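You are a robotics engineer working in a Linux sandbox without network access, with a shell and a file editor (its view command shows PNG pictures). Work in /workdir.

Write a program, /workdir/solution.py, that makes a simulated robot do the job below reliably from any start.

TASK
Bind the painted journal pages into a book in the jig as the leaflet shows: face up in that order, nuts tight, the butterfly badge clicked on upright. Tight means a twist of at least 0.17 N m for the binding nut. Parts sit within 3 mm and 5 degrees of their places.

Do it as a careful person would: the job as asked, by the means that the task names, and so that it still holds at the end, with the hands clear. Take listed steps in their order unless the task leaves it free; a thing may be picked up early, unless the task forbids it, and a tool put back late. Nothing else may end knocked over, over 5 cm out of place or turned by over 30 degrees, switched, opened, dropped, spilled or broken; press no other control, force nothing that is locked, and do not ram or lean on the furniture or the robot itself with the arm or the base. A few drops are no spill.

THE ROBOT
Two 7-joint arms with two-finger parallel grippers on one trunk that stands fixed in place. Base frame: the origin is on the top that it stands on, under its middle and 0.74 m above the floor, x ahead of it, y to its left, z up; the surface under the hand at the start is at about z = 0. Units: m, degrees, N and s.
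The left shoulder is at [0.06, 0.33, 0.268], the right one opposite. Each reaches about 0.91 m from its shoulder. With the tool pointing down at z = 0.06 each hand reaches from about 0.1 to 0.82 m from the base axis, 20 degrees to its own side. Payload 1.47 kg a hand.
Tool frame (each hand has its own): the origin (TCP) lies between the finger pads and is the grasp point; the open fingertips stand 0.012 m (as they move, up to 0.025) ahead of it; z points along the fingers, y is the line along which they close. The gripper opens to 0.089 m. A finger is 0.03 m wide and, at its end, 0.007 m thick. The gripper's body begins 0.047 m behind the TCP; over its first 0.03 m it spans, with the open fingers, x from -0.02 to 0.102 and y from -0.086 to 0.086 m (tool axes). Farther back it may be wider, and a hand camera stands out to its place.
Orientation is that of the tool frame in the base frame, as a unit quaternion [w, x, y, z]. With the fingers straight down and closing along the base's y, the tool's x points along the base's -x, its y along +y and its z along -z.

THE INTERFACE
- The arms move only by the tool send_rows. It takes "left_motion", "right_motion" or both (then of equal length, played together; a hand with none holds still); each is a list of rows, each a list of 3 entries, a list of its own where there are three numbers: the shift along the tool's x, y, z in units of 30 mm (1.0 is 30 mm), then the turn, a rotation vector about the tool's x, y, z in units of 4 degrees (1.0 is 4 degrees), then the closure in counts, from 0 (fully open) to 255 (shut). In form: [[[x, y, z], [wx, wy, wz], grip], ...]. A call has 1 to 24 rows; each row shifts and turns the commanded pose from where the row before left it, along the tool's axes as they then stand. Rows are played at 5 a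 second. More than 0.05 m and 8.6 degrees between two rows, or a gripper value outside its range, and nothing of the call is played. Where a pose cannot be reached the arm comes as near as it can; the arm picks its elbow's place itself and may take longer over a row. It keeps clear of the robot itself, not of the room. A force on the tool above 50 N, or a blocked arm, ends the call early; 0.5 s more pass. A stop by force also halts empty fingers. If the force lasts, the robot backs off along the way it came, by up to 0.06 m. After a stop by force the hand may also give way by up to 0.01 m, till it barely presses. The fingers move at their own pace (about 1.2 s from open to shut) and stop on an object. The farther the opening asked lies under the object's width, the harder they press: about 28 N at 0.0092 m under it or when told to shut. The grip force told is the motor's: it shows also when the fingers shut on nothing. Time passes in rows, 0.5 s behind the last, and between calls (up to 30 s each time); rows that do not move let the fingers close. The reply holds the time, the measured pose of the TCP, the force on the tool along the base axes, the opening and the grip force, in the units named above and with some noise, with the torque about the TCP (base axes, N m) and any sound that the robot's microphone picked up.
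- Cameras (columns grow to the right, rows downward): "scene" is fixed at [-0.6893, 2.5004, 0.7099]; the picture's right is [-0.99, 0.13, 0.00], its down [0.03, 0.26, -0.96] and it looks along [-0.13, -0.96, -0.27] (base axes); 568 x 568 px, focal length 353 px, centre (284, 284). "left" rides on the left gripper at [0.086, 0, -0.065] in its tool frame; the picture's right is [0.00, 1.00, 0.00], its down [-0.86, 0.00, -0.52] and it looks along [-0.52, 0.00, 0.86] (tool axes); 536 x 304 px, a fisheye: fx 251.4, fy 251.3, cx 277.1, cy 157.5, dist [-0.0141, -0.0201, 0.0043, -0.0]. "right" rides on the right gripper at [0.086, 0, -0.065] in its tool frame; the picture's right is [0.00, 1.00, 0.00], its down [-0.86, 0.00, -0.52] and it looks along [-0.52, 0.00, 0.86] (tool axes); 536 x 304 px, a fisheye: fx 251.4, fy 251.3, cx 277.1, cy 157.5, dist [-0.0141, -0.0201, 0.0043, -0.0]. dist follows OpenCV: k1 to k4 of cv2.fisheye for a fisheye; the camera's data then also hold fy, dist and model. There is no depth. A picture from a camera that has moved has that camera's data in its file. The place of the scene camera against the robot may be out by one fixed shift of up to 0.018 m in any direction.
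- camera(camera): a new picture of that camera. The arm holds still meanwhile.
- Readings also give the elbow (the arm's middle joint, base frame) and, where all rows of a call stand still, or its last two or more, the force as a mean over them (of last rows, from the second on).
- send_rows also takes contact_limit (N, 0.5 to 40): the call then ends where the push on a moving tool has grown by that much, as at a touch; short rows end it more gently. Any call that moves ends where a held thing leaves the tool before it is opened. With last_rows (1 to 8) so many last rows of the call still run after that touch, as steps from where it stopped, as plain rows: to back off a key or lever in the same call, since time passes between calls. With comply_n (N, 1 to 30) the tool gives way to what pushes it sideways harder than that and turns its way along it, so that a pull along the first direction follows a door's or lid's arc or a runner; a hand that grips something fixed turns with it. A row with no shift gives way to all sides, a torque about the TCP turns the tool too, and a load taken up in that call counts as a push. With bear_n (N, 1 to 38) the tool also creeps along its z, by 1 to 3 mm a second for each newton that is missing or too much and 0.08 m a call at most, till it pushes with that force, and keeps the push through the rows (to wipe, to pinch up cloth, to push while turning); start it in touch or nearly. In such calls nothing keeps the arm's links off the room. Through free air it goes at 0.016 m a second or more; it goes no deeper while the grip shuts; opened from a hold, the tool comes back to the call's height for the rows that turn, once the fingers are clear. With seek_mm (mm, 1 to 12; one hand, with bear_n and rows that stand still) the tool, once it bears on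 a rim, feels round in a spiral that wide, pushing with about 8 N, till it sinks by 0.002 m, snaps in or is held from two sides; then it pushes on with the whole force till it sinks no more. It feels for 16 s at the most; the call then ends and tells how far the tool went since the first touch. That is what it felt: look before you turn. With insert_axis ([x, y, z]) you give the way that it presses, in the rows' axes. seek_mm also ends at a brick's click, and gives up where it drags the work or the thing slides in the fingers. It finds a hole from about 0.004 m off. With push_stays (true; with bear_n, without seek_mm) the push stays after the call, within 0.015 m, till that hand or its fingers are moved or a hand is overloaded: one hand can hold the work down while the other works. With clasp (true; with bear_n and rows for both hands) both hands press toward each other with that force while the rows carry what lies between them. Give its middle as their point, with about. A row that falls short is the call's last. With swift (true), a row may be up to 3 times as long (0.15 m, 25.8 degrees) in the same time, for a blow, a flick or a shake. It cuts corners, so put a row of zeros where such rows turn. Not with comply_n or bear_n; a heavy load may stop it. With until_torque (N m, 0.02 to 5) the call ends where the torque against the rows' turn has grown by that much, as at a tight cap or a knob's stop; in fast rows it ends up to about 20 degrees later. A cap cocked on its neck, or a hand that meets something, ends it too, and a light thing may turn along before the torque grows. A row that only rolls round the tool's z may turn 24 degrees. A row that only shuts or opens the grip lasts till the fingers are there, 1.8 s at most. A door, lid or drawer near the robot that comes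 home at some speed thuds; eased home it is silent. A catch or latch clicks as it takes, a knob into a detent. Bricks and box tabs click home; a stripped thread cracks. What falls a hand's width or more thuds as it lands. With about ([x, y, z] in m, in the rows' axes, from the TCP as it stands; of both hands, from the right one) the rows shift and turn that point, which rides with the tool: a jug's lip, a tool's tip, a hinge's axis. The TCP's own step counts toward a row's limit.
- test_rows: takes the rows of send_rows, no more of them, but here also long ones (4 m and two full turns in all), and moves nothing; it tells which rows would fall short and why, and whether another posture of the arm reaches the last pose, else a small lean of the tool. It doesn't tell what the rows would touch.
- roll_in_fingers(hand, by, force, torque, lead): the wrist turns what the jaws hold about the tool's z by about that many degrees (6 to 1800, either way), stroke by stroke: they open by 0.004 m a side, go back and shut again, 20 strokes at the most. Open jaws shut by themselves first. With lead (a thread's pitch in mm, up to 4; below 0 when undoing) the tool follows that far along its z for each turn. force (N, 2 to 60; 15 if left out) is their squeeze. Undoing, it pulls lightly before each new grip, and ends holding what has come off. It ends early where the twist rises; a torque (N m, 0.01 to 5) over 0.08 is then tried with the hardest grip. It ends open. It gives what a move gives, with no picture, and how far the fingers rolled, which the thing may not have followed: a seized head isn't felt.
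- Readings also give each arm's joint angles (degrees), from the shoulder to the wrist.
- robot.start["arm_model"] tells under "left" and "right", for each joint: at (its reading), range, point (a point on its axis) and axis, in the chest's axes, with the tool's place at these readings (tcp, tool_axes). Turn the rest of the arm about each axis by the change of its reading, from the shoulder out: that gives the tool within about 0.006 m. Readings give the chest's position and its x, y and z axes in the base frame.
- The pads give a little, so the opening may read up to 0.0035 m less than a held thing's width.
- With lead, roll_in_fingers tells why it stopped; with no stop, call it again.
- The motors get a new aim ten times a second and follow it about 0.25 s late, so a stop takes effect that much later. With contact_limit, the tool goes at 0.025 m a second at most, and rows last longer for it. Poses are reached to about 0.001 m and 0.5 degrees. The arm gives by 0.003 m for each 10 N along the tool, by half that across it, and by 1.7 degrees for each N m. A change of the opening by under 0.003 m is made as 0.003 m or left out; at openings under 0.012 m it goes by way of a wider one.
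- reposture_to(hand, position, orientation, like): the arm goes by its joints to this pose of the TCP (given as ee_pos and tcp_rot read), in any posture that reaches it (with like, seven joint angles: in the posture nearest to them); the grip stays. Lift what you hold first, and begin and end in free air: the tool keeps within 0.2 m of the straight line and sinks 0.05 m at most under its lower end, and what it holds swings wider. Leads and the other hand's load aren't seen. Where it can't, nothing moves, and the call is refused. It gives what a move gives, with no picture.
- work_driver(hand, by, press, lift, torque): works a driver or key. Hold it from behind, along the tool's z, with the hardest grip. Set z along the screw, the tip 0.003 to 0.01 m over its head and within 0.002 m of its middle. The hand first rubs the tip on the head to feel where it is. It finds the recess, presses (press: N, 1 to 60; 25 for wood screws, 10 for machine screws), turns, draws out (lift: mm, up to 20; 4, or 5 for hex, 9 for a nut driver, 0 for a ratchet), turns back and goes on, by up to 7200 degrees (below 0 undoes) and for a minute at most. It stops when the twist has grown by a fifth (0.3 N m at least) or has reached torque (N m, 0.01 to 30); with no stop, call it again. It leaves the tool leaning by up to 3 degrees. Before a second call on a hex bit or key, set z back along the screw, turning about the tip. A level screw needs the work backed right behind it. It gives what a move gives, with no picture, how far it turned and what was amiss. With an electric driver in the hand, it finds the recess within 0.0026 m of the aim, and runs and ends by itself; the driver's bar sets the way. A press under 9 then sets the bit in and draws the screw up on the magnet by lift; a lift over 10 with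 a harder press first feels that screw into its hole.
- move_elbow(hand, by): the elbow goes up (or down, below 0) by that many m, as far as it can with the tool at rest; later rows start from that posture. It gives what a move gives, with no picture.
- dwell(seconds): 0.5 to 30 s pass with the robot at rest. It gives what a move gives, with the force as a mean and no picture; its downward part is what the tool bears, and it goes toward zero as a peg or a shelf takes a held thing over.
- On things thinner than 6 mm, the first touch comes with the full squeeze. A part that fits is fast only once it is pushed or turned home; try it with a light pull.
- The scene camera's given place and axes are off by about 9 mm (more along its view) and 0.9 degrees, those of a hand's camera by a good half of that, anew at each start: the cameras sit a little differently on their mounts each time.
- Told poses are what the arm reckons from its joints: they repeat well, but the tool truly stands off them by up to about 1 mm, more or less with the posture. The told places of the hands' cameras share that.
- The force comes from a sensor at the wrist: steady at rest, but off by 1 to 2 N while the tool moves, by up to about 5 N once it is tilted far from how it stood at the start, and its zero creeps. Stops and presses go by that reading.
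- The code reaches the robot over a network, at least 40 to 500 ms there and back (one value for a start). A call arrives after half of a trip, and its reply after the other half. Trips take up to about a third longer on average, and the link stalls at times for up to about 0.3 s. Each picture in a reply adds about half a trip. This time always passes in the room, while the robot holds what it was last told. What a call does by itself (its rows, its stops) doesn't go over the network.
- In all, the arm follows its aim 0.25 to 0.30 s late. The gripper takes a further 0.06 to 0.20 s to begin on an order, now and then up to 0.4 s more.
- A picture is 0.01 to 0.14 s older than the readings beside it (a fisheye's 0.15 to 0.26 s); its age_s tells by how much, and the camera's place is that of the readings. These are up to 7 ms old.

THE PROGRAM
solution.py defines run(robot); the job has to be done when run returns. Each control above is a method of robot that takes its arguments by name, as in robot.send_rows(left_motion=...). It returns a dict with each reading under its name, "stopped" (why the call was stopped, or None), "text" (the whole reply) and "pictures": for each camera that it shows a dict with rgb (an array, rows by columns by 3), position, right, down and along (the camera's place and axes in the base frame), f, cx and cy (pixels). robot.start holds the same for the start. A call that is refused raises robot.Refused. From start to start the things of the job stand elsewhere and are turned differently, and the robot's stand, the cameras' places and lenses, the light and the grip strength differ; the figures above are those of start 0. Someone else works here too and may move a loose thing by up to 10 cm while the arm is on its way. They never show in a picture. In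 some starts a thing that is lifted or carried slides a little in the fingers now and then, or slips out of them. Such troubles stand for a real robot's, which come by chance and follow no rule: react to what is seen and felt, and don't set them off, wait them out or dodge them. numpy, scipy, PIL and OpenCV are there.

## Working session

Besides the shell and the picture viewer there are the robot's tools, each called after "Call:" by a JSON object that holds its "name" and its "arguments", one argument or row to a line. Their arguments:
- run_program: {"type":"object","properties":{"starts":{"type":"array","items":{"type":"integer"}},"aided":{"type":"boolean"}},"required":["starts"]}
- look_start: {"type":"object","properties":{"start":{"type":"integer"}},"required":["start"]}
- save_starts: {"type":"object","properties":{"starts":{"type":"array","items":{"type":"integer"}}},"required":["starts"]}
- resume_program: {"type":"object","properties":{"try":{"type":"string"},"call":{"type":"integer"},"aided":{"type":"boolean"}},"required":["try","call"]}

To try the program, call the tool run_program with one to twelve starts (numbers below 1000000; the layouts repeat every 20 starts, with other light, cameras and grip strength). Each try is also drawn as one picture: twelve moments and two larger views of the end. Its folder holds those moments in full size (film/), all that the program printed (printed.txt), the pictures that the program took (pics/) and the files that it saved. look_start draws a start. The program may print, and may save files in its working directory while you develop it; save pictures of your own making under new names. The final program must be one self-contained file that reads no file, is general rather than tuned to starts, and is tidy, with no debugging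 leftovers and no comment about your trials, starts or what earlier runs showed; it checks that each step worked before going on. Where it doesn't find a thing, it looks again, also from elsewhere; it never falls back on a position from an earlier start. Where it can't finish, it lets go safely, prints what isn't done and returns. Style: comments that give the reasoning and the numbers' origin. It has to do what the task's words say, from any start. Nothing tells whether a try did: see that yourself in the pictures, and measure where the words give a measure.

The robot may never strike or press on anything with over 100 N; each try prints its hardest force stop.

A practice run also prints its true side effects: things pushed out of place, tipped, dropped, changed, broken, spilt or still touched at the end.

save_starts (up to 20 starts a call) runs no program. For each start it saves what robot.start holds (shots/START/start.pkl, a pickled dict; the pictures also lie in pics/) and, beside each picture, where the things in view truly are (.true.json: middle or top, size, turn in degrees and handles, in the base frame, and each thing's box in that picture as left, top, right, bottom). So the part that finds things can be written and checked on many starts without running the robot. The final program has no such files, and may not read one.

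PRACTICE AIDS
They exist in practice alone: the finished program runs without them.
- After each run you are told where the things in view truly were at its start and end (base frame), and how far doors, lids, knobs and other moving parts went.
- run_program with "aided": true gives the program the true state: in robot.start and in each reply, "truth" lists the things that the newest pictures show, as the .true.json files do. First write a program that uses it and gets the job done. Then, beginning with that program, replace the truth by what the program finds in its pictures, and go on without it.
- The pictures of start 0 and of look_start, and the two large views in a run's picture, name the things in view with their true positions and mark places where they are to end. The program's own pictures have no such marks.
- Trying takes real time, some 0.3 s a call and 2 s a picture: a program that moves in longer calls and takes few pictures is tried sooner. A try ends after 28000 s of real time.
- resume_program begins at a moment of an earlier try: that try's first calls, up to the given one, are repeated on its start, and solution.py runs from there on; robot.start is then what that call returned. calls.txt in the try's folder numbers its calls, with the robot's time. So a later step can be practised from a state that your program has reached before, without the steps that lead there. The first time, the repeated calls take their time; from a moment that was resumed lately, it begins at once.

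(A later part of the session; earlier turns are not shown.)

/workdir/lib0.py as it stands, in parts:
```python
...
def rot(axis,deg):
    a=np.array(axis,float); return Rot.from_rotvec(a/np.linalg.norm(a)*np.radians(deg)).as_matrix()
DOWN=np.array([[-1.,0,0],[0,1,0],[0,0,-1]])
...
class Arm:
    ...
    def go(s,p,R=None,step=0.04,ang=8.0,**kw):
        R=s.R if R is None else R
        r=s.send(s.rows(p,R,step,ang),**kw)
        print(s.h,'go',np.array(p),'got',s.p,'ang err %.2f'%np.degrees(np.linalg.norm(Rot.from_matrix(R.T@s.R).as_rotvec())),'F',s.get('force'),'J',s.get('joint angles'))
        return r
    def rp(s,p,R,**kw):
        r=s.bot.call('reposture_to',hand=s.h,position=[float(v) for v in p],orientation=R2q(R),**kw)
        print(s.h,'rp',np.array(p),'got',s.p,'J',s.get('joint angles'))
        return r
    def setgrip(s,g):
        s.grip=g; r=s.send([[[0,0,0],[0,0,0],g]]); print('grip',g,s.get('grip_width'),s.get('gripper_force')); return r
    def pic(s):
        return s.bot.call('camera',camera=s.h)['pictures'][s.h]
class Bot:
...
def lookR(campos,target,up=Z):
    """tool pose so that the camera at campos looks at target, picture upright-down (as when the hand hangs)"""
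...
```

Call:
{"name": "run_program", "arguments": {
  "starts": [0],
  "aided": true
}}

```text
start 0: the program ran to its end; ended at 22 s after 24 calls; force stops 0; side effects: none; picture: runs/003_start0/film.png
truly, at the start (base frame, m): red painted page middle [0.253, -0.405, 0.03], turned -86.0 degrees; yellow butterfly page middle [0.409, 0.265, 0.03], turned -93.0 degrees; teal painted page middle [0.253, 0.265, 0.03], turned -88.0 degrees; white intention page middle [0.409, 0.11, 0.03], turned -95.0 degrees; front cover middle [0.409, -0.405, 0.033], turned -87.0 degrees; spine strip middle [0.266, -0.24, 0.022], turned -90.0 degrees; binding nut middle [0.219, 0.174, 0.015], turned -76.0 degrees; binding nut middle [0.273, 0.188, 0.015], turned -111.0 degrees; butterfly badge middle [0.395, 0.022, 0.015], turned -145.0 degrees; small blue canvas middle [0.591, -0.58, 0.009], turned -86.0 degrees; back cover middle [0.286, -0.07, 0.044], turned -90.0 degrees; binding board middle [0.331, -0.07, 0.018], turned -90.0 degrees; binding leaflet middle [0.598, -0.07, 0.133], turned -90.0 degrees
truly, at the end (base frame, m): red painted page middle [0.253, -0.405, 0.03], turned -86.0 degrees; yellow butterfly page middle [0.409, 0.265, 0.03], turned -93.0 degrees; teal painted page middle [0.253, 0.265, 0.03], turned -88.0 degrees; white intention page middle [0.409, 0.11, 0.03], turned -95.0 degrees; front cover middle [0.409, -0.405, 0.033], turned -87.0 degrees; spine strip middle [0.266, -0.24, 0.022], turned -90.0 degrees; binding nut middle [0.219, 0.174, 0.015], turned -76.0 degrees; binding nut middle [0.273, 0.188, 0.015], turned -111.0 degrees; butterfly badge middle [0.395, 0.022, 0.015], turned -145.0 degrees; back cover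 middle [0.286, -0.07, 0.044], turned -90.0 degrees; binding board middle [0.331, -0.07, 0.018], turned -90.0 degrees; yellow brush cloth middle [0.311, 0.477, 0.021], its own corners [[0.232, 0.393, 0.004], [0.315, 0.458, 0.001], [0.359, 0.563, 0.001], [0.201, 0.465, 0.001]], 23% lying open; binding leaflet middle [0.598, -0.07, 0.133], turned -90.0 degrees; small green canvas middle [0.591, 0.42, 0.009], turned -176.0 degrees
9
right_gripper_force: 0.0
right_joint angles: [-90.2, -20.9, 66.1, 108.8, 19.2, 80.5, 151.0]
right_elbow: [0.1081, -0.2461, 0.5489]
left joints allow a turn about the tool's z of: [40.0, -300.0]
chest position: [-0.0002, 0.0003, 0.2679]
chest axes: [[1.0, 0.0, 0.0], [0.0, 1.0, 0.0], [0.0, 0.0, 1.0]] ['stopped', 'text', 'time', 'left_ee_pos', 'left_tcp_rot', 'left_force', 'left_torque', 'left_grip_width', 'left_gripper_force', 'left_joint angles', 'left_elbow', 'right_ee_pos', 'right_tcp_rot', 'right_force', 'right_torque', 'right_grip_width', 'right_gripper_force', 'right_joint angles', 'right_elbow', "left joints allow a turn about the tool's z of", 'chest position', 'chest axes', 'truth', 'pictures'] []
left go [0.4677 0.03   0.2249] got [0.4685 0.0293 0.2254] ang err 0.37 F [-0.2, 0.7, 0.6] J [34.2, -6.4, 7.4, 134.0, -42.2, 32.2, -106.1]
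left go [ 0.4677 -0.07    0.2249] got [ 0.4678 -0.0695  0.2244] ang err 0.24 F [-0.1, 0.0, 0.0] J [38.9, 7.6, 13.3, 116.8, -44.7, 42.2, -97.8]
left go [ 0.4677 -0.15    0.2249] got [ 0.4682 -0.15    0.2248] ang err 0.24 F [0.1, 0.1, 0.2] J [44.1, 20.1, 15.5, 100.0, -46.2, 50.7, -94.9]
left go [ 0.5061 -0.09    0.1311] got [ 0.5056 -0.0903  0.1312] ang err 0.25 F [0.0, 0.2, 0.0] J [35.4, 24.0, 13.6, 108.5, -44.4, 36.9, -99.3]
left go [ 0.33 -0.07  0.2 ] got [ 0.3296 -0.0695  0.2001] ang err 0.50 F [-0.1, 0.3, -0.4] J [28.0, 4.0, 28.6, 117.7, -2.3, 58.3, -122.3]
left go [ 0.33 -0.07  0.1 ] got [ 0.3299 -0.0694  0.0991] ang err 0.50 F [0.1, 0.1, 0.1] J [29.3, 14.4, 27.4, 123.7, -9.3, 44.3, -117.4]
left go [0.3  0.15 0.12] got [0.2995 0.1499 0.1203] ang err 0.26 F [0.0, 0.0, 0.3] J [24.1, -24.8, 13.5, 159.5, 8.3, 44.9, -149.5]
left go [0.3  0.15 0.06] got [0.3002 0.1506 0.0602] ang err 0.26 F [-0.3, 0.2, 0.0] J [23.3, -13.1, 14.9, 162.8, 6.4, 30.3, -147.8]
left go [0.3  0.15 0.2 ] got [0.2995 0.1498 0.1996] ang err 0.63 F [0.2, -0.2, 0.2] J [23.8, -34.0, 12.2, 151.8, 7.5, 61.2, -149.7]
left go [0.3 0.3 0.2] got [0.2992 0.2996 0.1999] ang err 0.62 F [0.1, 0.2, 0.3] J [18.1, -47.9, -9.8, 159.4, -7.5, 68.6, -165.3]
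right go [ 0.33 -0.33  0.15] got [ 0.3298 -0.3303  0.1502] ang err 0.28 F [0.1, -0.2, 0.2] J [-53.9, -55.6, 51.6, 158.8, 43.4, 69.9, 143.6]
right go [ 0.33 -0.33  0.07] got [ 0.3297 -0.3292  0.0695] ang err 0.11 F [-0.2, 0.0, 0.1] J [-58.2, -44.6, 67.8, 163.9, 55.1, 52.4, 140.7]
right go [ 0.26 -0.24  0.07] got [ 0.272 -0.255  0.07 ] ang err 0.26 F [-0.1, 0.2, -0.1] J [-10.1, -40.7, 40.5, 174.8, 37.0, 44.7, 174.9]
```

```bash
cd /workdir; ls runs/003_start0 runs/003_start0/pics; cat runs/003_start0/printed.txt | head -30; cat runs/003_start0/calls.txt | head; cat > show.py <<'E'
import sys,cv2,numpy as np,glob
# usage: show.py out scale cols flip files...
out,sc,cols,flip=sys.argv[1],float(sys.argv[2]),int(sys.argv[3]),int(sys.argv[4])
ims=[]
for f in sys.argv[5:]:
    im=cv2.imread(f)
    if flip: im=im[::-1,::-1]
    im=cv2.resize(im,None,fx=sc,fy=sc,interpolation=cv2.INTER_CUBIC)
    cv2.putText(im,f.split('/')[-1][:-4],(3,14),0,0.5,(0,255,255),1)
    ims.append(im)
h=max(i.shape[0] for i in ims); w=max(i.shape[1] for i in ims)
ims=[cv2.copyMakeBorder(i,0,h-i.shape[0],0,w-i.shape[1],0) for i in ims]
while len(ims)%cols: ims.append(np.zeros_like(ims[0]))
cv2.imwrite(f'view/{out}.png',np.vstack([np.hstack(ims[i:i+cols]) for i in range(0,len(ims),cols)]))
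E
P=runs/003_start0/pics; F=($(ls $P/*_left.png $P/*_right.png | grep -v /000_)); echo ${F[@]}; python3 show.py a 2 1 1 ${F[@]:0:3}
```

```text
runs/003_start0:
calls.txt
film
film.png
pics
printed.txt
solution.py

runs/003_start0/pics:
000_left.json
000_left.png
000_right.json
000_right.png
000_scene.json
000_scene.png
003_left.json
003_left.png
005_left.json
005_left.png
008_left.json
008_left.png
010_left.json
010_left.png
013_left.json
013_left.png
016_left.json
016_left.png
018_left.json
018_left.png
023_right.json
023_right.png
025_right.json
025_right.png
027_right.json
027_right.png
/workdir/runs/003_start0 ['Refused', 'start']
left go [ 0.38 -0.02  0.3 ] got [ 0.3794 -0.0202  0.2998] ang err 0.20 F [0.1, -0.1, 0.1] J [41.1, -0.9, 6.5, 106.0, 0.1, 75.0, -132.4]
time: 1.2
left_ee_pos: [0.3794, -0.0202, 0.2998]
left_tcp_rot: [-0.001, -0.001, 1.0, 0.001]
left_force: [0.1, -0.1, 0.1]
left_torque: [0.01, 0.01, 0.0]
left_grip_width: 0.0889
left_gripper_force: 0.1
left_joint angles: [41.1, -0.9, 6.5, 106.0, 0.1, 75.0, -132.4]
left_elbow: [0.0921, 0.294, 0.562]
right_ee_pos: [0.4938, -0.4294, 0.3187]
right_tcp_rot: [0.0, -0.001, 1.0, -0.001]
right_force: [0.0, 0.0, 0.0]
right_torque: [0.0, 0.0, 0.0]
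right_grip_width: 0.0889
right_gripper_force: 0.0
right_joint angles: [-90.2, -20.9, 66.1, 108.8, 19.2, 80.5, 151.0]
right_elbow: [0.1081, -0.2461, 0.5489]
left joints allow a turn about the tool's z of: [40.0, -300.0]
chest position: [-0.0002, 0.0003, 0.2679]
chest axes: [[1.0, 0.0, 0.0], [0.0, 1.0, 0.0], [0.0, 0.0, 1.0]] ['stopped', 'text', 'time', 'left_ee_pos', 'left_tcp_rot', 'left_force', 'left_torque', 'left_grip_width', 'left_gripper_force', 'left_joint angles', 'left_elbow', 'right_ee_pos', 'right_tcp_rot', 'right_force', 'right_torque', 'right_grip_width', 'right_gripper_force', 'right_joint angles', 'right_elbow', "left joints allow a turn about the tool's z of", 'chest position', 'chest axes', 'truth', 'pictures'] []
left go [0.4677 0.03   0.2249] got [0.4685 0.0293 0.2254] ang err 0.37 F [-0.2, 0.7, 0.6] J [34.2, -6.4, 7.4, 134.0, -42.2, 32.2, -106.1]
left go [ 0.4677 -0.07    0.2249] got [ 0.4678 -0.0695  0.2244] ang err 0.24 F [-0.1, 0.0, 0.0] J [38.9, 7.6, 13.3, 116.8, -44.7, 42.2, -97.8]
left go [ 0.4677 -0.15    0.2249] got [ 0.4682 -0.15    0.2248] ang err 0.24 F [0.1, 0.1, 0.2] J [44.1, 20.1, 15.5, 100.0, -46.2, 50.7, -94.9]
left go [ 0.5061 -0.09    0.1311] got [ 0.5056 -0.0903  0.1312] ang err 0.25 F [0.0, 0.2, 0.0] J [35.4, 24.0, 13.6, 108.5, -44.4, 36.9, -99.3]
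left go [ 0.33 -0.07  0.2 ] got [ 0.3296 -0.0695  0.2001] ang err 0.50 F [-0.1, 0.3, -0.4] J [28.0, 4.0, 28.6, 117.7, -2.3, 58.3, -122.3]
left go [ 0.33 -0.07  0.1 ] got [ 0.3299 -0.0694  0.0991] ang err 0.50 F [0.1, 0.1, 0.1] J [29.3, 14.4, 27.4, 123.7, -9.3, 44.3, -117.4]
left go [0.3  0.15 0.12] got [0.2995 0.1499 0.1203] ang err 0.26 F [0.0, 0.0, 0.3] J [24.1, -24.8, 13.5, 159.5, 8.3, 44.9, -149.5]
left go [0.3  0.15 0.06] got [0.3002 0.1506 0.0602] ang err 0.26 F [-0.3, 0.2, 0.0] J [23.3, -13.1, 14.9, 162.8, 6.4, 30.3, -147.8]
1 1.2 s send_rows
2 2.8 s send_rows
3 2.9 s camera
4 4.1 s send_rows
5 4.2 s camera
6 5.5 s send_rows
7 5.6 s camera
8 7.0 s send_rows
9 7.1 s camera
10 8.8 s send_rows
runs/003_start0/pics/003_left.png runs/003_start0/pics/005_left.png runs/003_start0/pics/008_left.png runs/003_start0/pics/010_left.png runs/003_start0/pics/013_left.png runs/003_start0/pics/016_left.png runs/003_start0/pics/018_left.png runs/003_start0/pics/023_right.png runs/003_start0/pics/025_right.png runs/003_start0/pics/027_right.png
```

View /workdir/view/a.png

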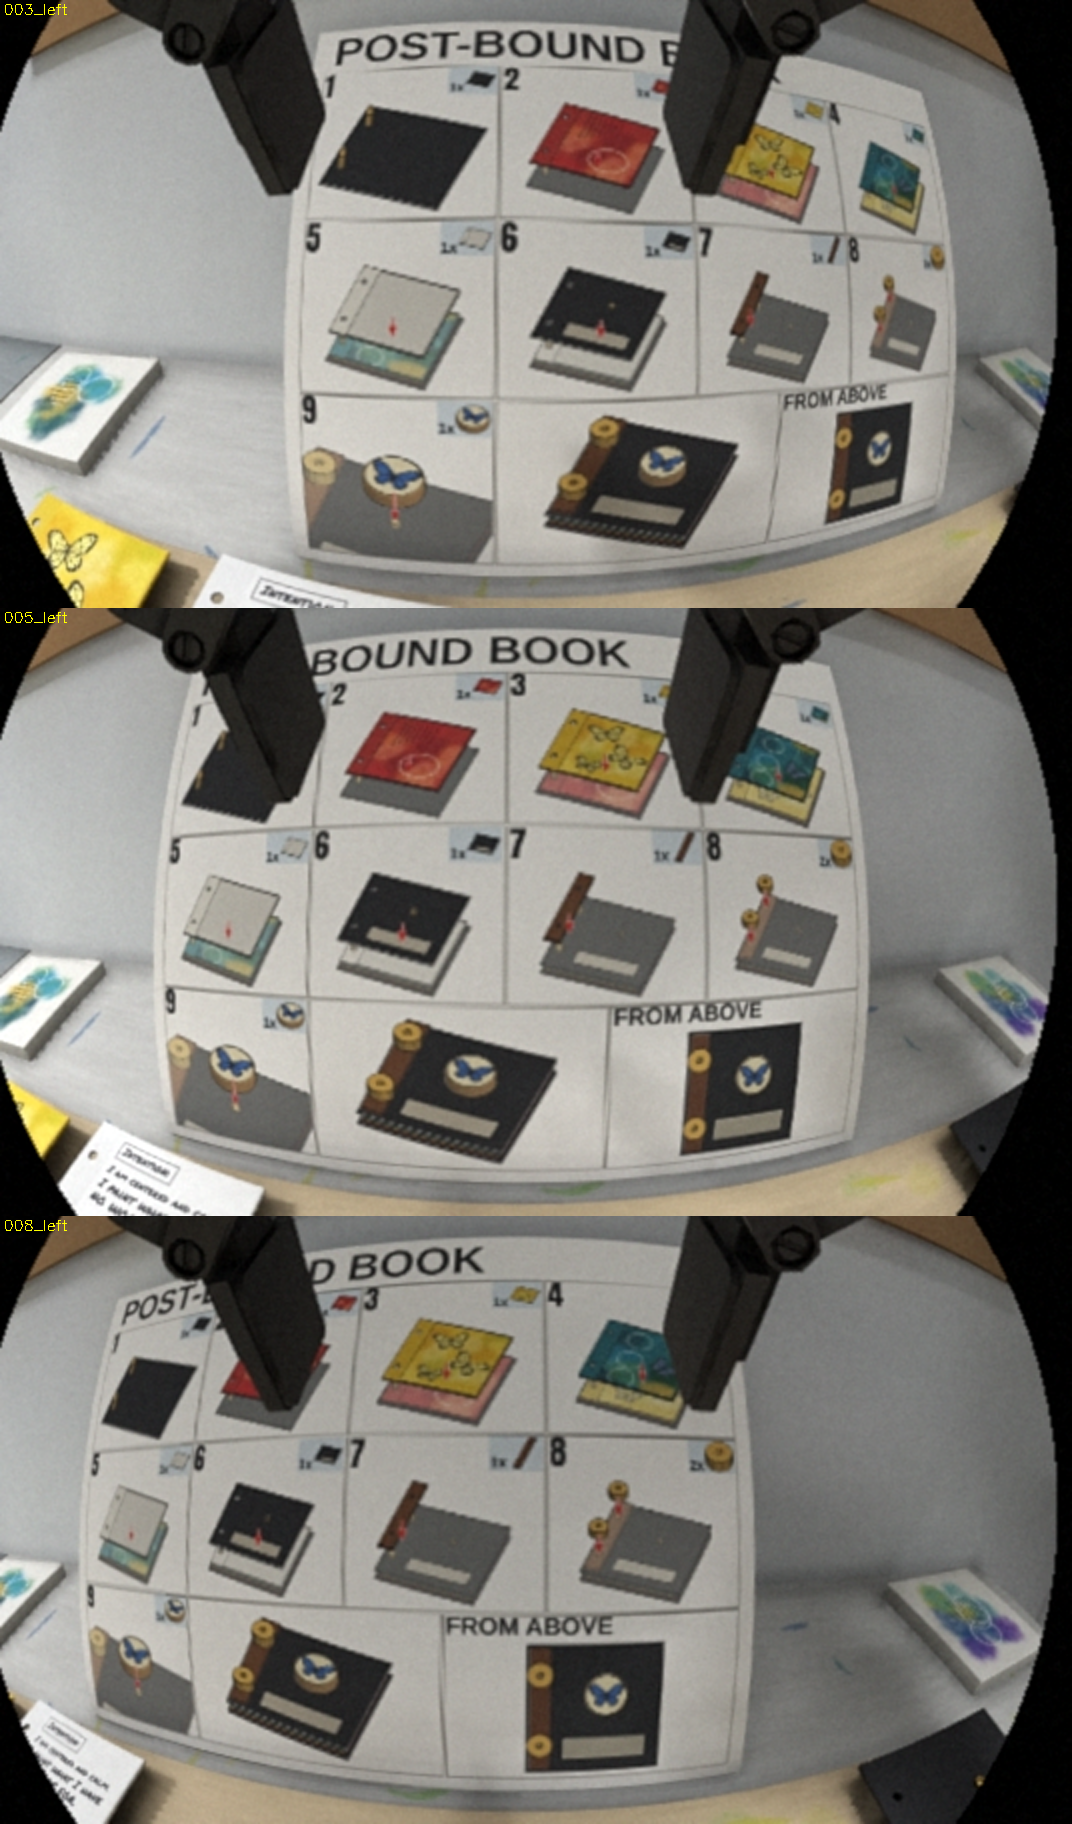

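```bash
cd /workdir; P=runs/003_start0/pics; python3 show.py a 1.5 2 1 $P/010_left.png $P/013_left.png $P/016_left.png $P/018_left.png $P/023_right.png $P/025_right.png $P/027_right.png
```

```text
(no output)
```

View /workdir/view/a.png

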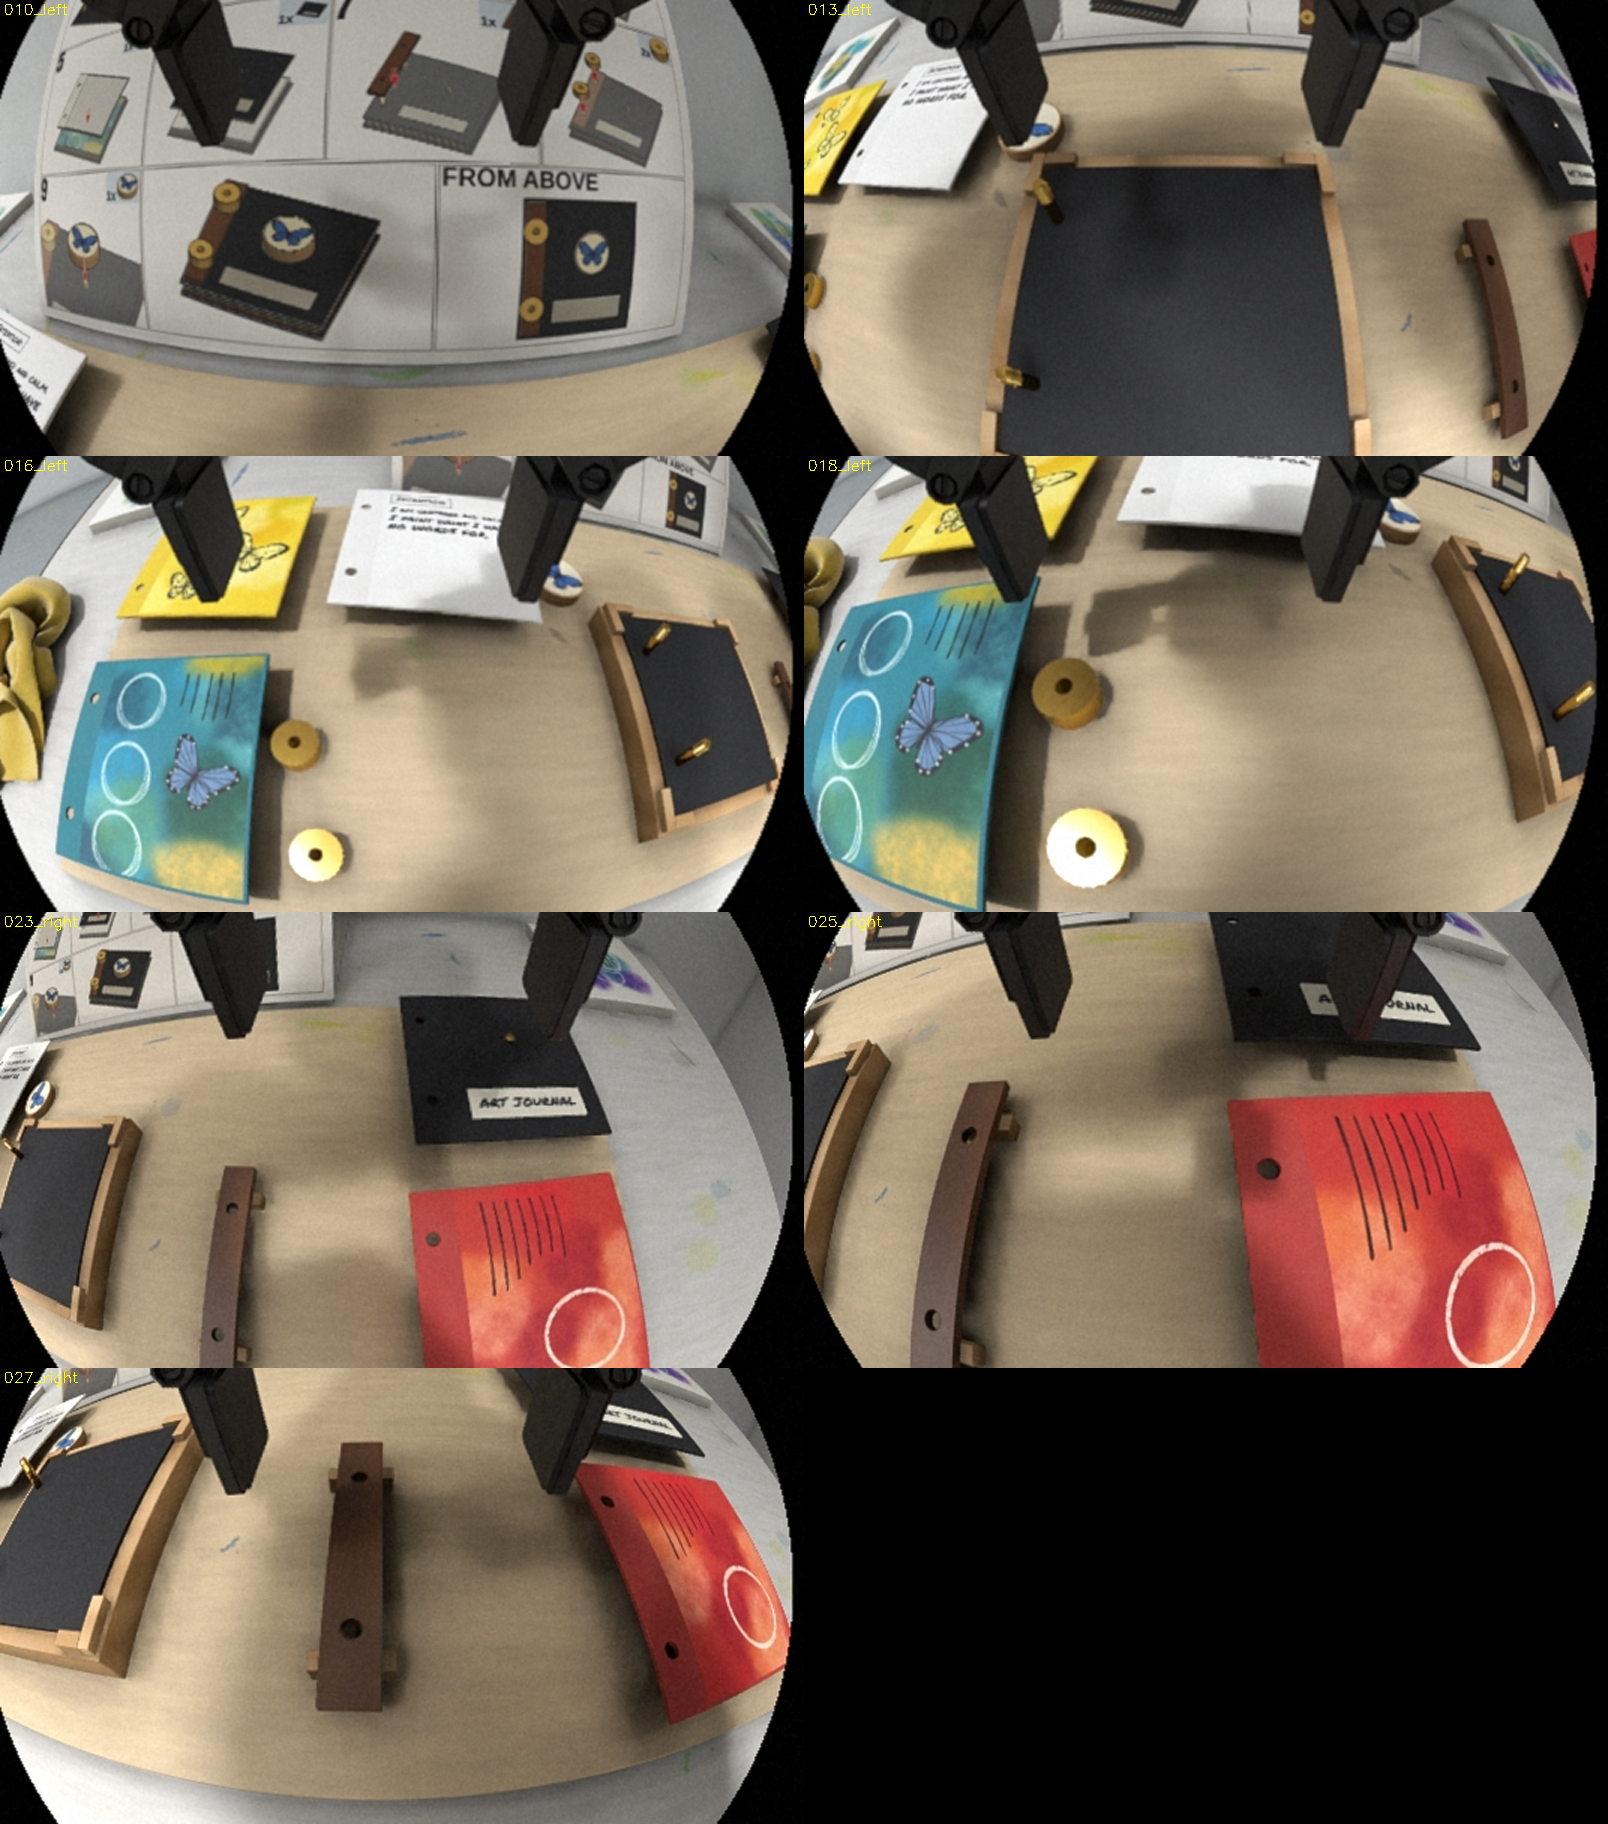

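View /workdir/runs/003_start0/film.png

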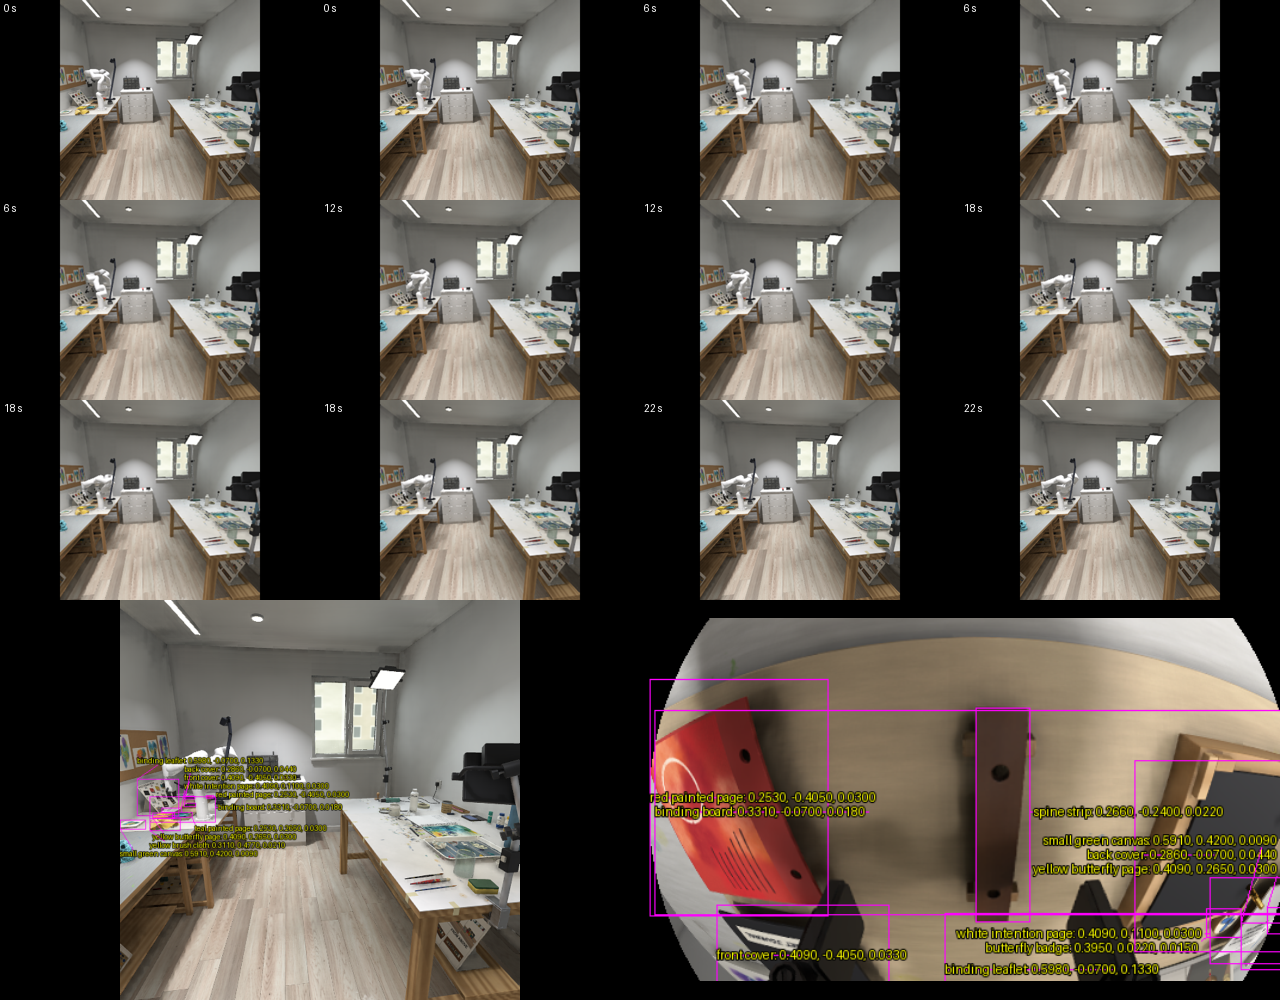

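```bash
cd /workdir; cat > solution.py <<'E'
import sys; sys.path.insert(0,'/workdir')
from lib0 import *
def run(robot):
    b=Bot(robot); L=b.L; Rr=b.Rt
    # left looks at the right gripper from its -x side
    Rr.go([0.40,-0.20,0.22],rot(Z,90)@DOWN)
    for g in (0,220,255):
        Rr.setgrip(g)
        p,R=lookR(np.array([0.40,0.03,0.28]),[0.40,-0.20,0.28]); L.go(p,R); L.pic()
    Rr.go([0.40,-0.20,0.22],DOWN); L.pic()
    Rr.go([0.45,-0.45,0.3],DOWN)
    L.go([0.3,0.05,0.25],DOWN)
    p,R=lookR(np.array([0.26,0.08,0.15]),[0.26,0.3,0.13]); L.rp(p,R)
    p,R=lookR(np.array([0.26,0.08,0.045]),[0.26,0.3,0.03]); L.go(p,R,contact_limit=5); L.pic()
    p,R=lookR(np.array([0.26,0.08,0.15]),[0.26,0.3,0.13]); L.go(p,R)
    L.rp([0.35,0.05,0.2],DOWN)
    p,R=lookR(np.array([0.26,0.10,0.15]),[0.46,0.10,0.13]); L.go(p,R)
    p,R=lookR(np.array([0.26,0.10,0.045]),[0.46,0.10,0.03]); L.go(p,R,contact_limit=5); L.pic()
    p,R=lookR(np.array([0.26,0.10,0.15]),[0.46,0.10,0.13]); L.go(p,R)
    p,R=lookR(np.array([0.286,0.06,0.15]),[0.286,-0.2,0.1]); L.go(p,R)
    p,R=lookR(np.array([0.286,0.06,0.07]),[0.286,-0.2,0.04]); L.go(p,R,contact_limit=5); L.pic()
    L.go([0.3,0.0,0.2],R)
    L.go([0.335,-0.02,0.09],DOWN);L.pic()
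    L.go([0.385,-0.02,0.06+0.02],DOWN);L.pic()
    L.go([0.42,0.02,0.07],DOWN);L.pic()
E
```

```text
(no output)
```

Call:
{"name": "run_program", "arguments": {
  "starts": [0]
}}

```text
start 0: the program ran to its end; ended at 55 s after 33 calls; force stops 0; side effects: none; picture: runs/004_start0/film.png
truly, at the start (base frame, m): red painted page middle [0.253, -0.405, 0.03], turned -86.0 degrees; yellow butterfly page middle [0.409, 0.265, 0.03], turned -93.0 degrees; teal painted page middle [0.253, 0.265, 0.03], turned -88.0 degrees; white intention page middle [0.409, 0.11, 0.03], turned -95.0 degrees; front cover middle [0.409, -0.405, 0.033], turned -87.0 degrees; spine strip middle [0.266, -0.24, 0.022], turned -90.0 degrees; binding nut middle [0.219, 0.174, 0.015], turned -76.0 degrees; binding nut middle [0.273, 0.188, 0.015], turned -111.0 degrees; butterfly badge middle [0.395, 0.022, 0.015], turned -145.0 degrees; small blue canvas middle [0.591, -0.58, 0.009], turned -86.0 degrees; back cover middle [0.286, -0.07, 0.044], turned -90.0 degrees; binding board middle [0.331, -0.07, 0.018], turned -90.0 degrees; binding leaflet middle [0.598, -0.07, 0.133], turned -90.0 degrees
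truly, at the end (base frame, m): red painted page middle [0.253, -0.405, 0.03], turned -86.0 degrees; yellow butterfly page middle [0.409, 0.265, 0.03], turned -93.0 degrees; teal painted page middle [0.253, 0.265, 0.03], turned -88.0 degrees; white intention page middle [0.409, 0.11, 0.03], turned -95.0 degrees; front cover middle [0.409, -0.405, 0.033], turned -87.0 degrees; spine strip middle [0.266, -0.24, 0.022], turned -90.0 degrees; binding nut middle [0.273, 0.188, 0.015], turned -111.0 degrees; butterfly badge middle [0.395, 0.022, 0.015], turned -145.0 degrees; binding board middle [0.331, -0.07, 0.018], turned -90.0 degrees; back cover middle [0.286, -0.07, 0.044], turned -90.0 degrees; binding leaflet middle [0.598, -0.07, 0.133], turned -90.0 degrees; small blue canvas middle [0.591, -0.58, 0.009], turned -86.0 degrees; small green canvas middle [0.591, 0.42, 0.009], turned -176.0 degrees
rip 220 0.0121 0.0
left go [ 0.4    -0.07    0.3202] got [ 0.3956 -0.0677  0.3224] ang err 4.11 F [-0.2, -0.2, 0.3] J [147.7, -115.6, -56.7, 131.2, -92.9, 73.9, -175.3]
grip 255 0.0 22.8
left go [ 0.4    -0.07    0.3202] got [ 0.3953 -0.0685  0.3225] ang err 4.11 F [-0.7, -0.3, 0.6] J [147.9, -115.5, -56.8, 131.1, -93.0, 73.9, -175.3]
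right go [ 0.4  -0.2   0.22] got [ 0.4001 -0.2001  0.2198] ang err 0.43 F [-0.3, 0.1, -0.2] J [-57.5, -53.4, 61.6, 134.6, 45.3, 81.4, 161.9]
right go [ 0.45 -0.45  0.3 ] got [ 0.4501 -0.4505  0.2996] ang err 0.36 F [0.0, 0.2, 0.0] J [-85.3, -27.8, 55.7, 118.3, 23.3, 79.4, 142.3]
left go [0.3  0.05 0.25] got [0.2998 0.0501 0.2496] ang err 0.23 F [-0.1, 0.3, 0.3] J [140.9, -69.2, -59.0, 128.3, -54.3, 99.1, -81.8]
left rp [0.26   0.1832 0.181 ] got [0.2599 0.1835 0.1812] J [65.9, -1.0, -5.4, 134.2, -23.6, 96.3, -21.0]
left go [0.26   0.1825 0.0783] got [0.26   0.1818 0.0777] ang err 0.36 F [0.3, 0.3, -0.4] J [60.6, 13.9, -0.8, 136.8, -24.9, 81.1, -14.6]
left go [0.26   0.1832 0.181 ] got [0.26   0.1833 0.1813] ang err 0.12 F [0.3, -0.1, -0.3] J [60.0, -1.1, 0.3, 134.3, -23.5, 96.2, -21.3]
left rp [0.35 0.05 0.2 ] got [0.3504 0.0496 0.2   ] J [56.6, -10.9, -12.2, 133.1, -2.4, 57.7, -134.2]
left go [0.3635 0.1    0.1801] got [0.3635 0.1003 0.1804] ang err 0.49 F [-0.3, 0.5, 0.2] J [31.7, -28.0, 18.8, 163.2, -81.1, 30.8, -60.0]
left go [0.3627 0.1    0.0776] got [0.3617 0.0995 0.0778] ang err 0.09 F [-0.3, 0.0, 0.2] J [29.5, -2.9, 25.1, 160.1, -108.0, 43.1, -26.0]
left go [0.3635 0.1    0.1801] got [0.363  0.1004 0.1793] ang err 0.23 F [-0.3, 0.4, 0.2] J [30.7, -28.2, 19.4, 163.3, -80.9, 29.9, -60.0]
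left go [ 0.286  -0.0458  0.1706] got [ 0.288  -0.046   0.1708] ang err 0.26 F [-0.4, -0.3, 0.5] J [138.2, -35.2, -89.7, 132.0, -176.5, -14.4, -55.6]
left go [ 0.286  -0.044   0.0985] got [ 0.285  -0.0443  0.0983] ang err 0.41 F [-0.5, -0.1, 0.5] J [143.6, -49.5, -104.0, 137.0, -176.5, -2.2, -71.9]
left go [0.3 0.  0.2] got [0.299  0.0009 0.1995] ang err 0.54 F [-0.4, 0.0, 0.3] J [119.6, -37.1, -86.4, 138.1, -153.2, -19.4, -88.4]
left go [ 0.335 -0.02   0.09 ] got [ 0.3358 -0.0207  0.0905] ang err 0.11 F [0.1, 0.1, 0.4] J [94.3, 53.5, -69.3, 100.0, -125.4, -67.5, 8.5]
left go [ 0.385 -0.02   0.08 ] got [ 0.3851 -0.0197  0.0805] ang err 0.20 F [0.1, 0.0, 0.0] J [84.0, 58.2, -66.2, 90.1, -124.0, -70.0, 6.9]
left go [0.42 0.02 0.07] got [0.4191 0.0197 0.0698] ang err 0.34 F [0.1, -0.4, 0.2] J [77.7, 58.0, -64.9, 91.6, -123.9, -68.1, 0.0]
```

```bash
cd /workdir; P=runs/004_start0/pics; F=($(ls $P/*_left.png $P/*_right.png | grep -v /000_)); python3 show.py a 1.5 2 1 ${F[@]}
```

```text
(no output)
```

View /workdir/view/a.png

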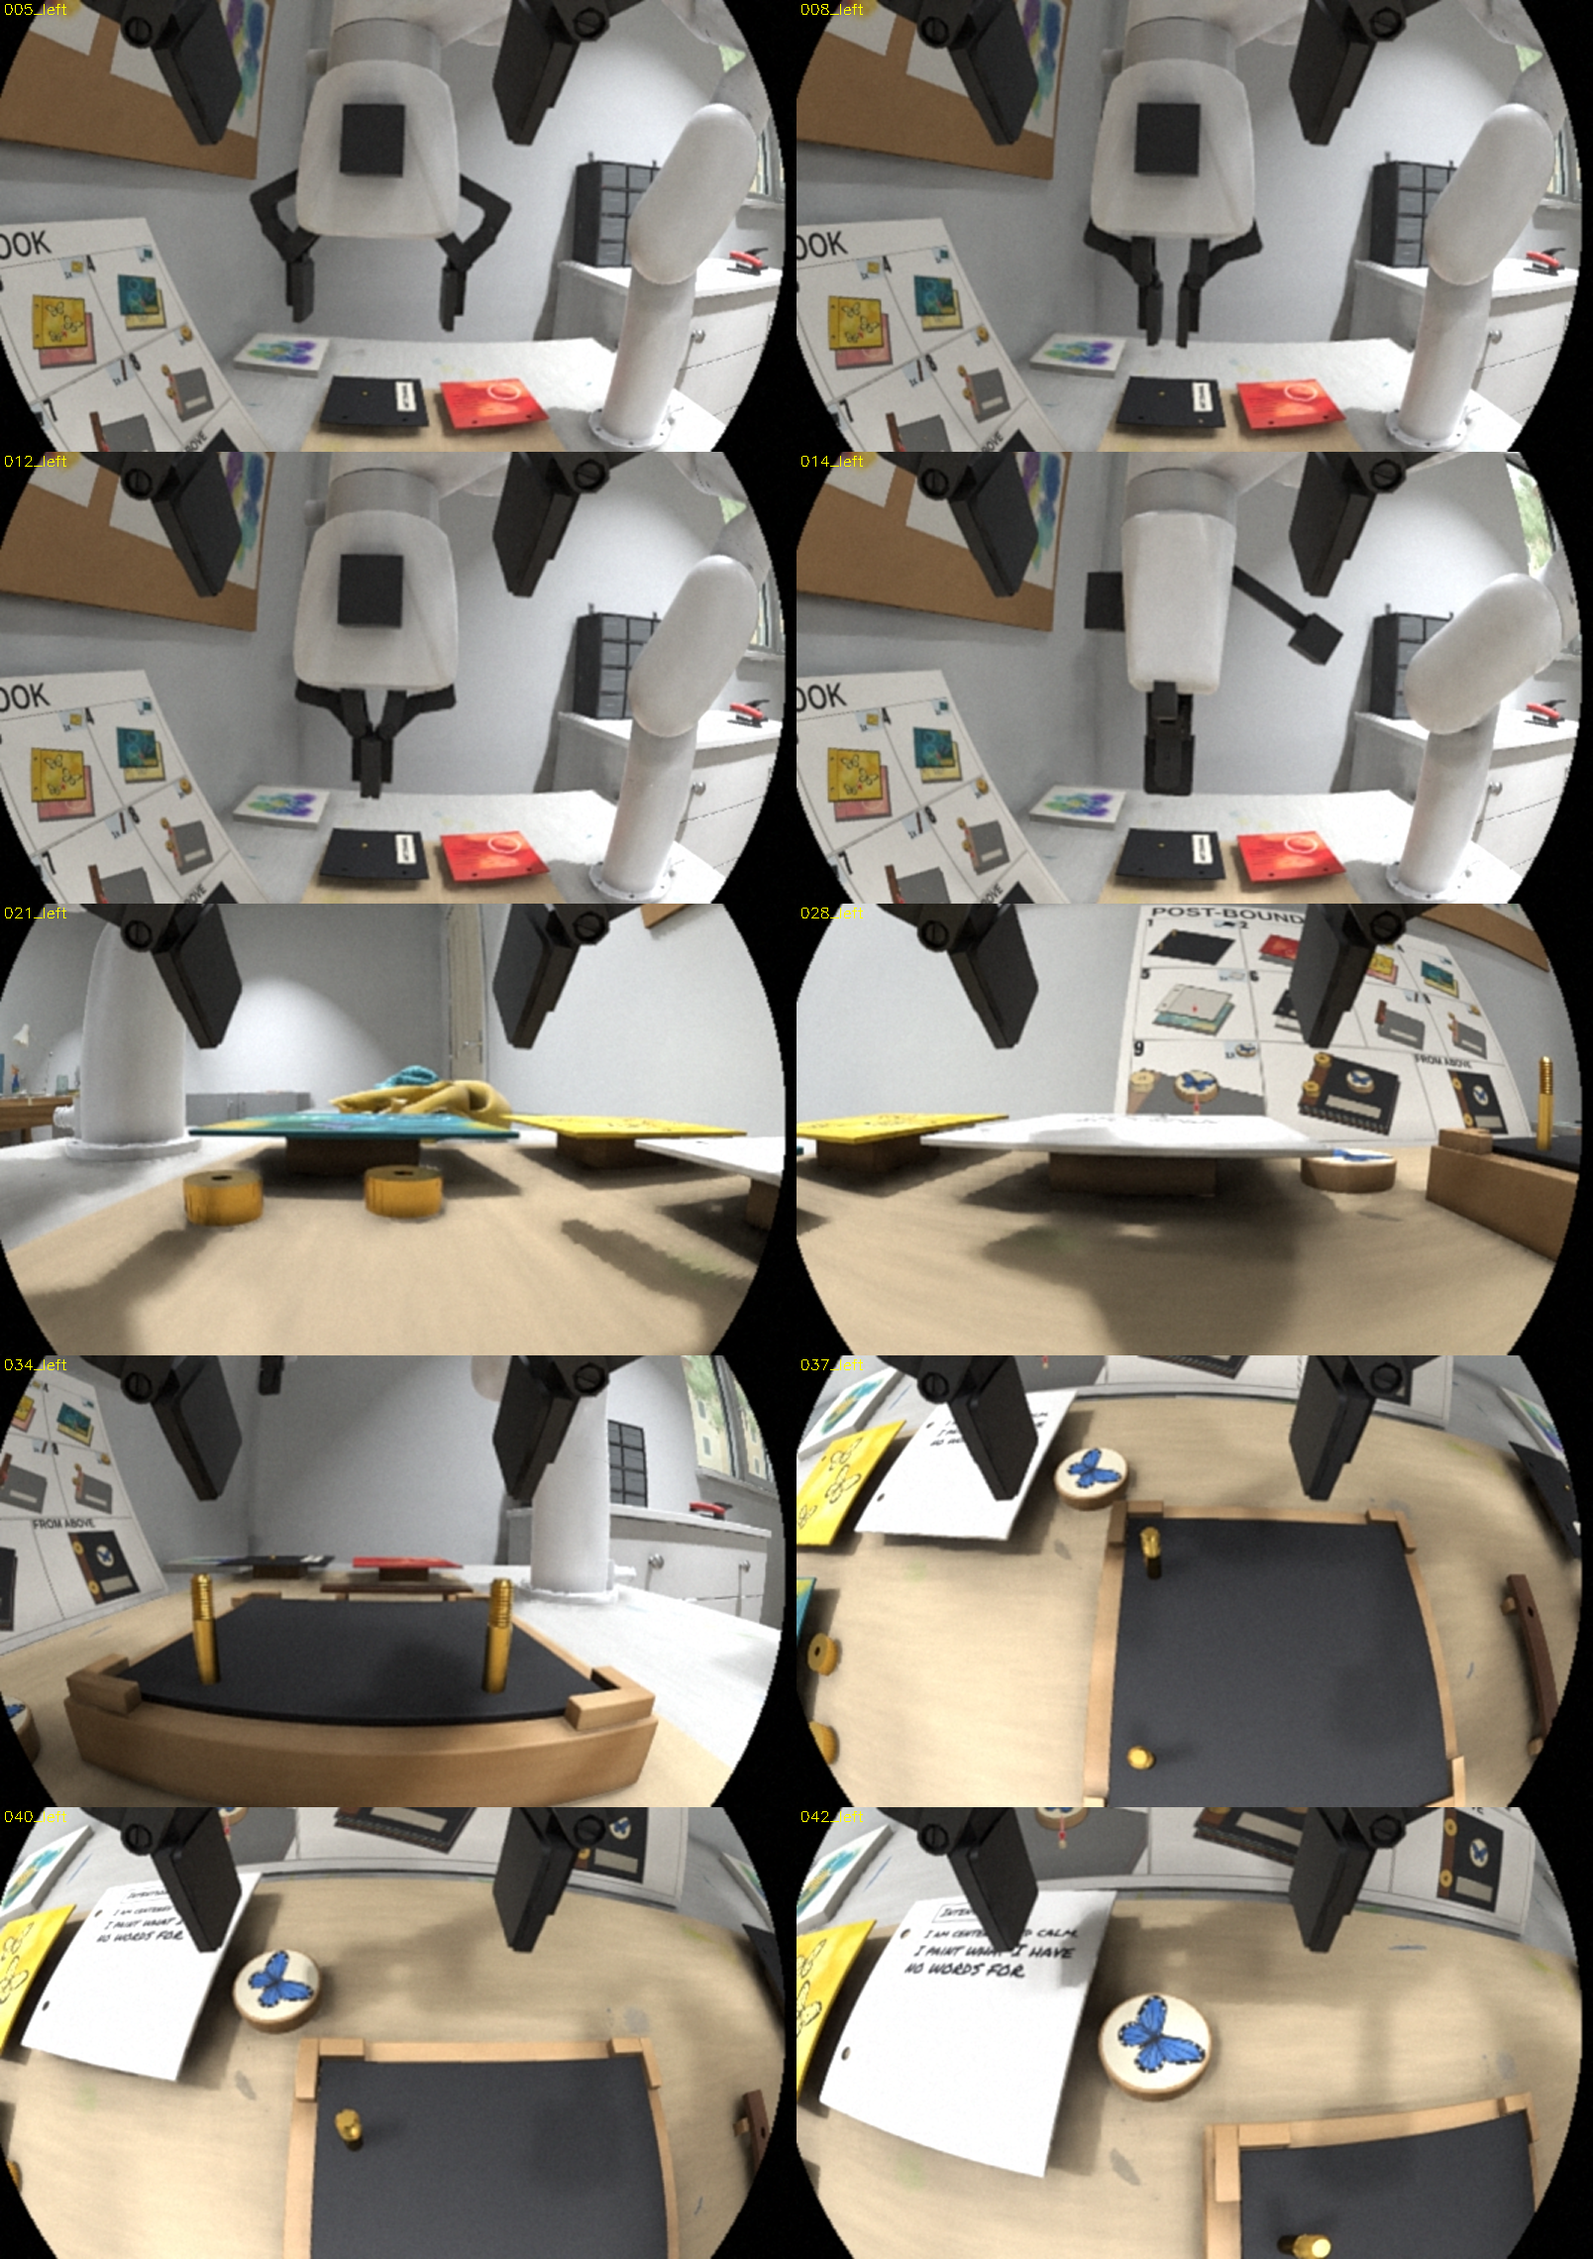

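```bash
cd /workdir; cat > cam0.py <<'E'
import numpy as np, cv2, json
def load(path):
    c=json.load(open(path[:-4]+'.json')); c={k:(np.array(v) if isinstance(v,list) else v) for k,v in c.items()}
    c['rgb']=cv2.imread(path)[:,:,::-1].copy(); return c
def axes(c): return np.array([c['right'],c['down'],c['along']])
def project(c,P):
    q=(np.asarray(P)-c['position'])@axes(c).T
    r=np.hypot(q[...,0],q[...,1])+1e-12; t=np.arctan2(r,q[...,2]); k=c['dist']
    td=t*(1+k[0]*t**2+k[1]*t**4+k[2]*t**6+k[3]*t**8)
    return np.stack([c['cx']+c['f']*td*q[...,0]/r,c['cy']+c['fy']*td*q[...,1]/r],-1)
def plane(c,o,u,v,nu,nv,res):
    a,b=np.meshgrid((np.arange(nu)-nu/2)*res,(np.arange(nv)-nv/2)*res)
    P=np.array(o)+a[...,None]*np.array(u)+b[...,None]*np.array(v)
    m=project(c,P).astype(np.float32)
    return cv2.remap(c['rgb'],m[...,0],m[...,1],cv2.INTER_CUBIC)
def grid(im,res,step=0.01):
    im=im.copy(); n=step/res; h,w=im.shape[:2]
    o=im.copy()
    for i in range(-50,50):
        col=(255,0,0) if i%5==0 else (0,255,255)
        cv2.line(o,(int(w/2+i*n),0),(int(w/2+i*n),h),col,1); cv2.line(o,(0,int(h/2+i*n)),(w,int(h/2+i*n)),col,1)
    return cv2.addWeighted(im,0.7,o,0.3,0)
E
cat > m1.py <<'E'
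from cam0 import *
P='runs/004_start0/pics/'
res=0.0003
ims=[]
for n in ('005','008','012','014'):
    c=load(P+n+'_left.png')
    im=plane(c,[0.40,-0.20,0.22+0.05],[-1,0,0],[0,0,-1],700 if n in('005','014') else 440,600,res)
    im=(255*(im/255.)**0.6).astype(np.uint8)
    ims.append(grid(im,res))
cv2.imwrite('view/a.png',np.vstack([np.hstack(ims[:2]),np.hstack(ims[2:])])[:,:,::-1])
E
python3 m1.py
```

```text
(no output)
```

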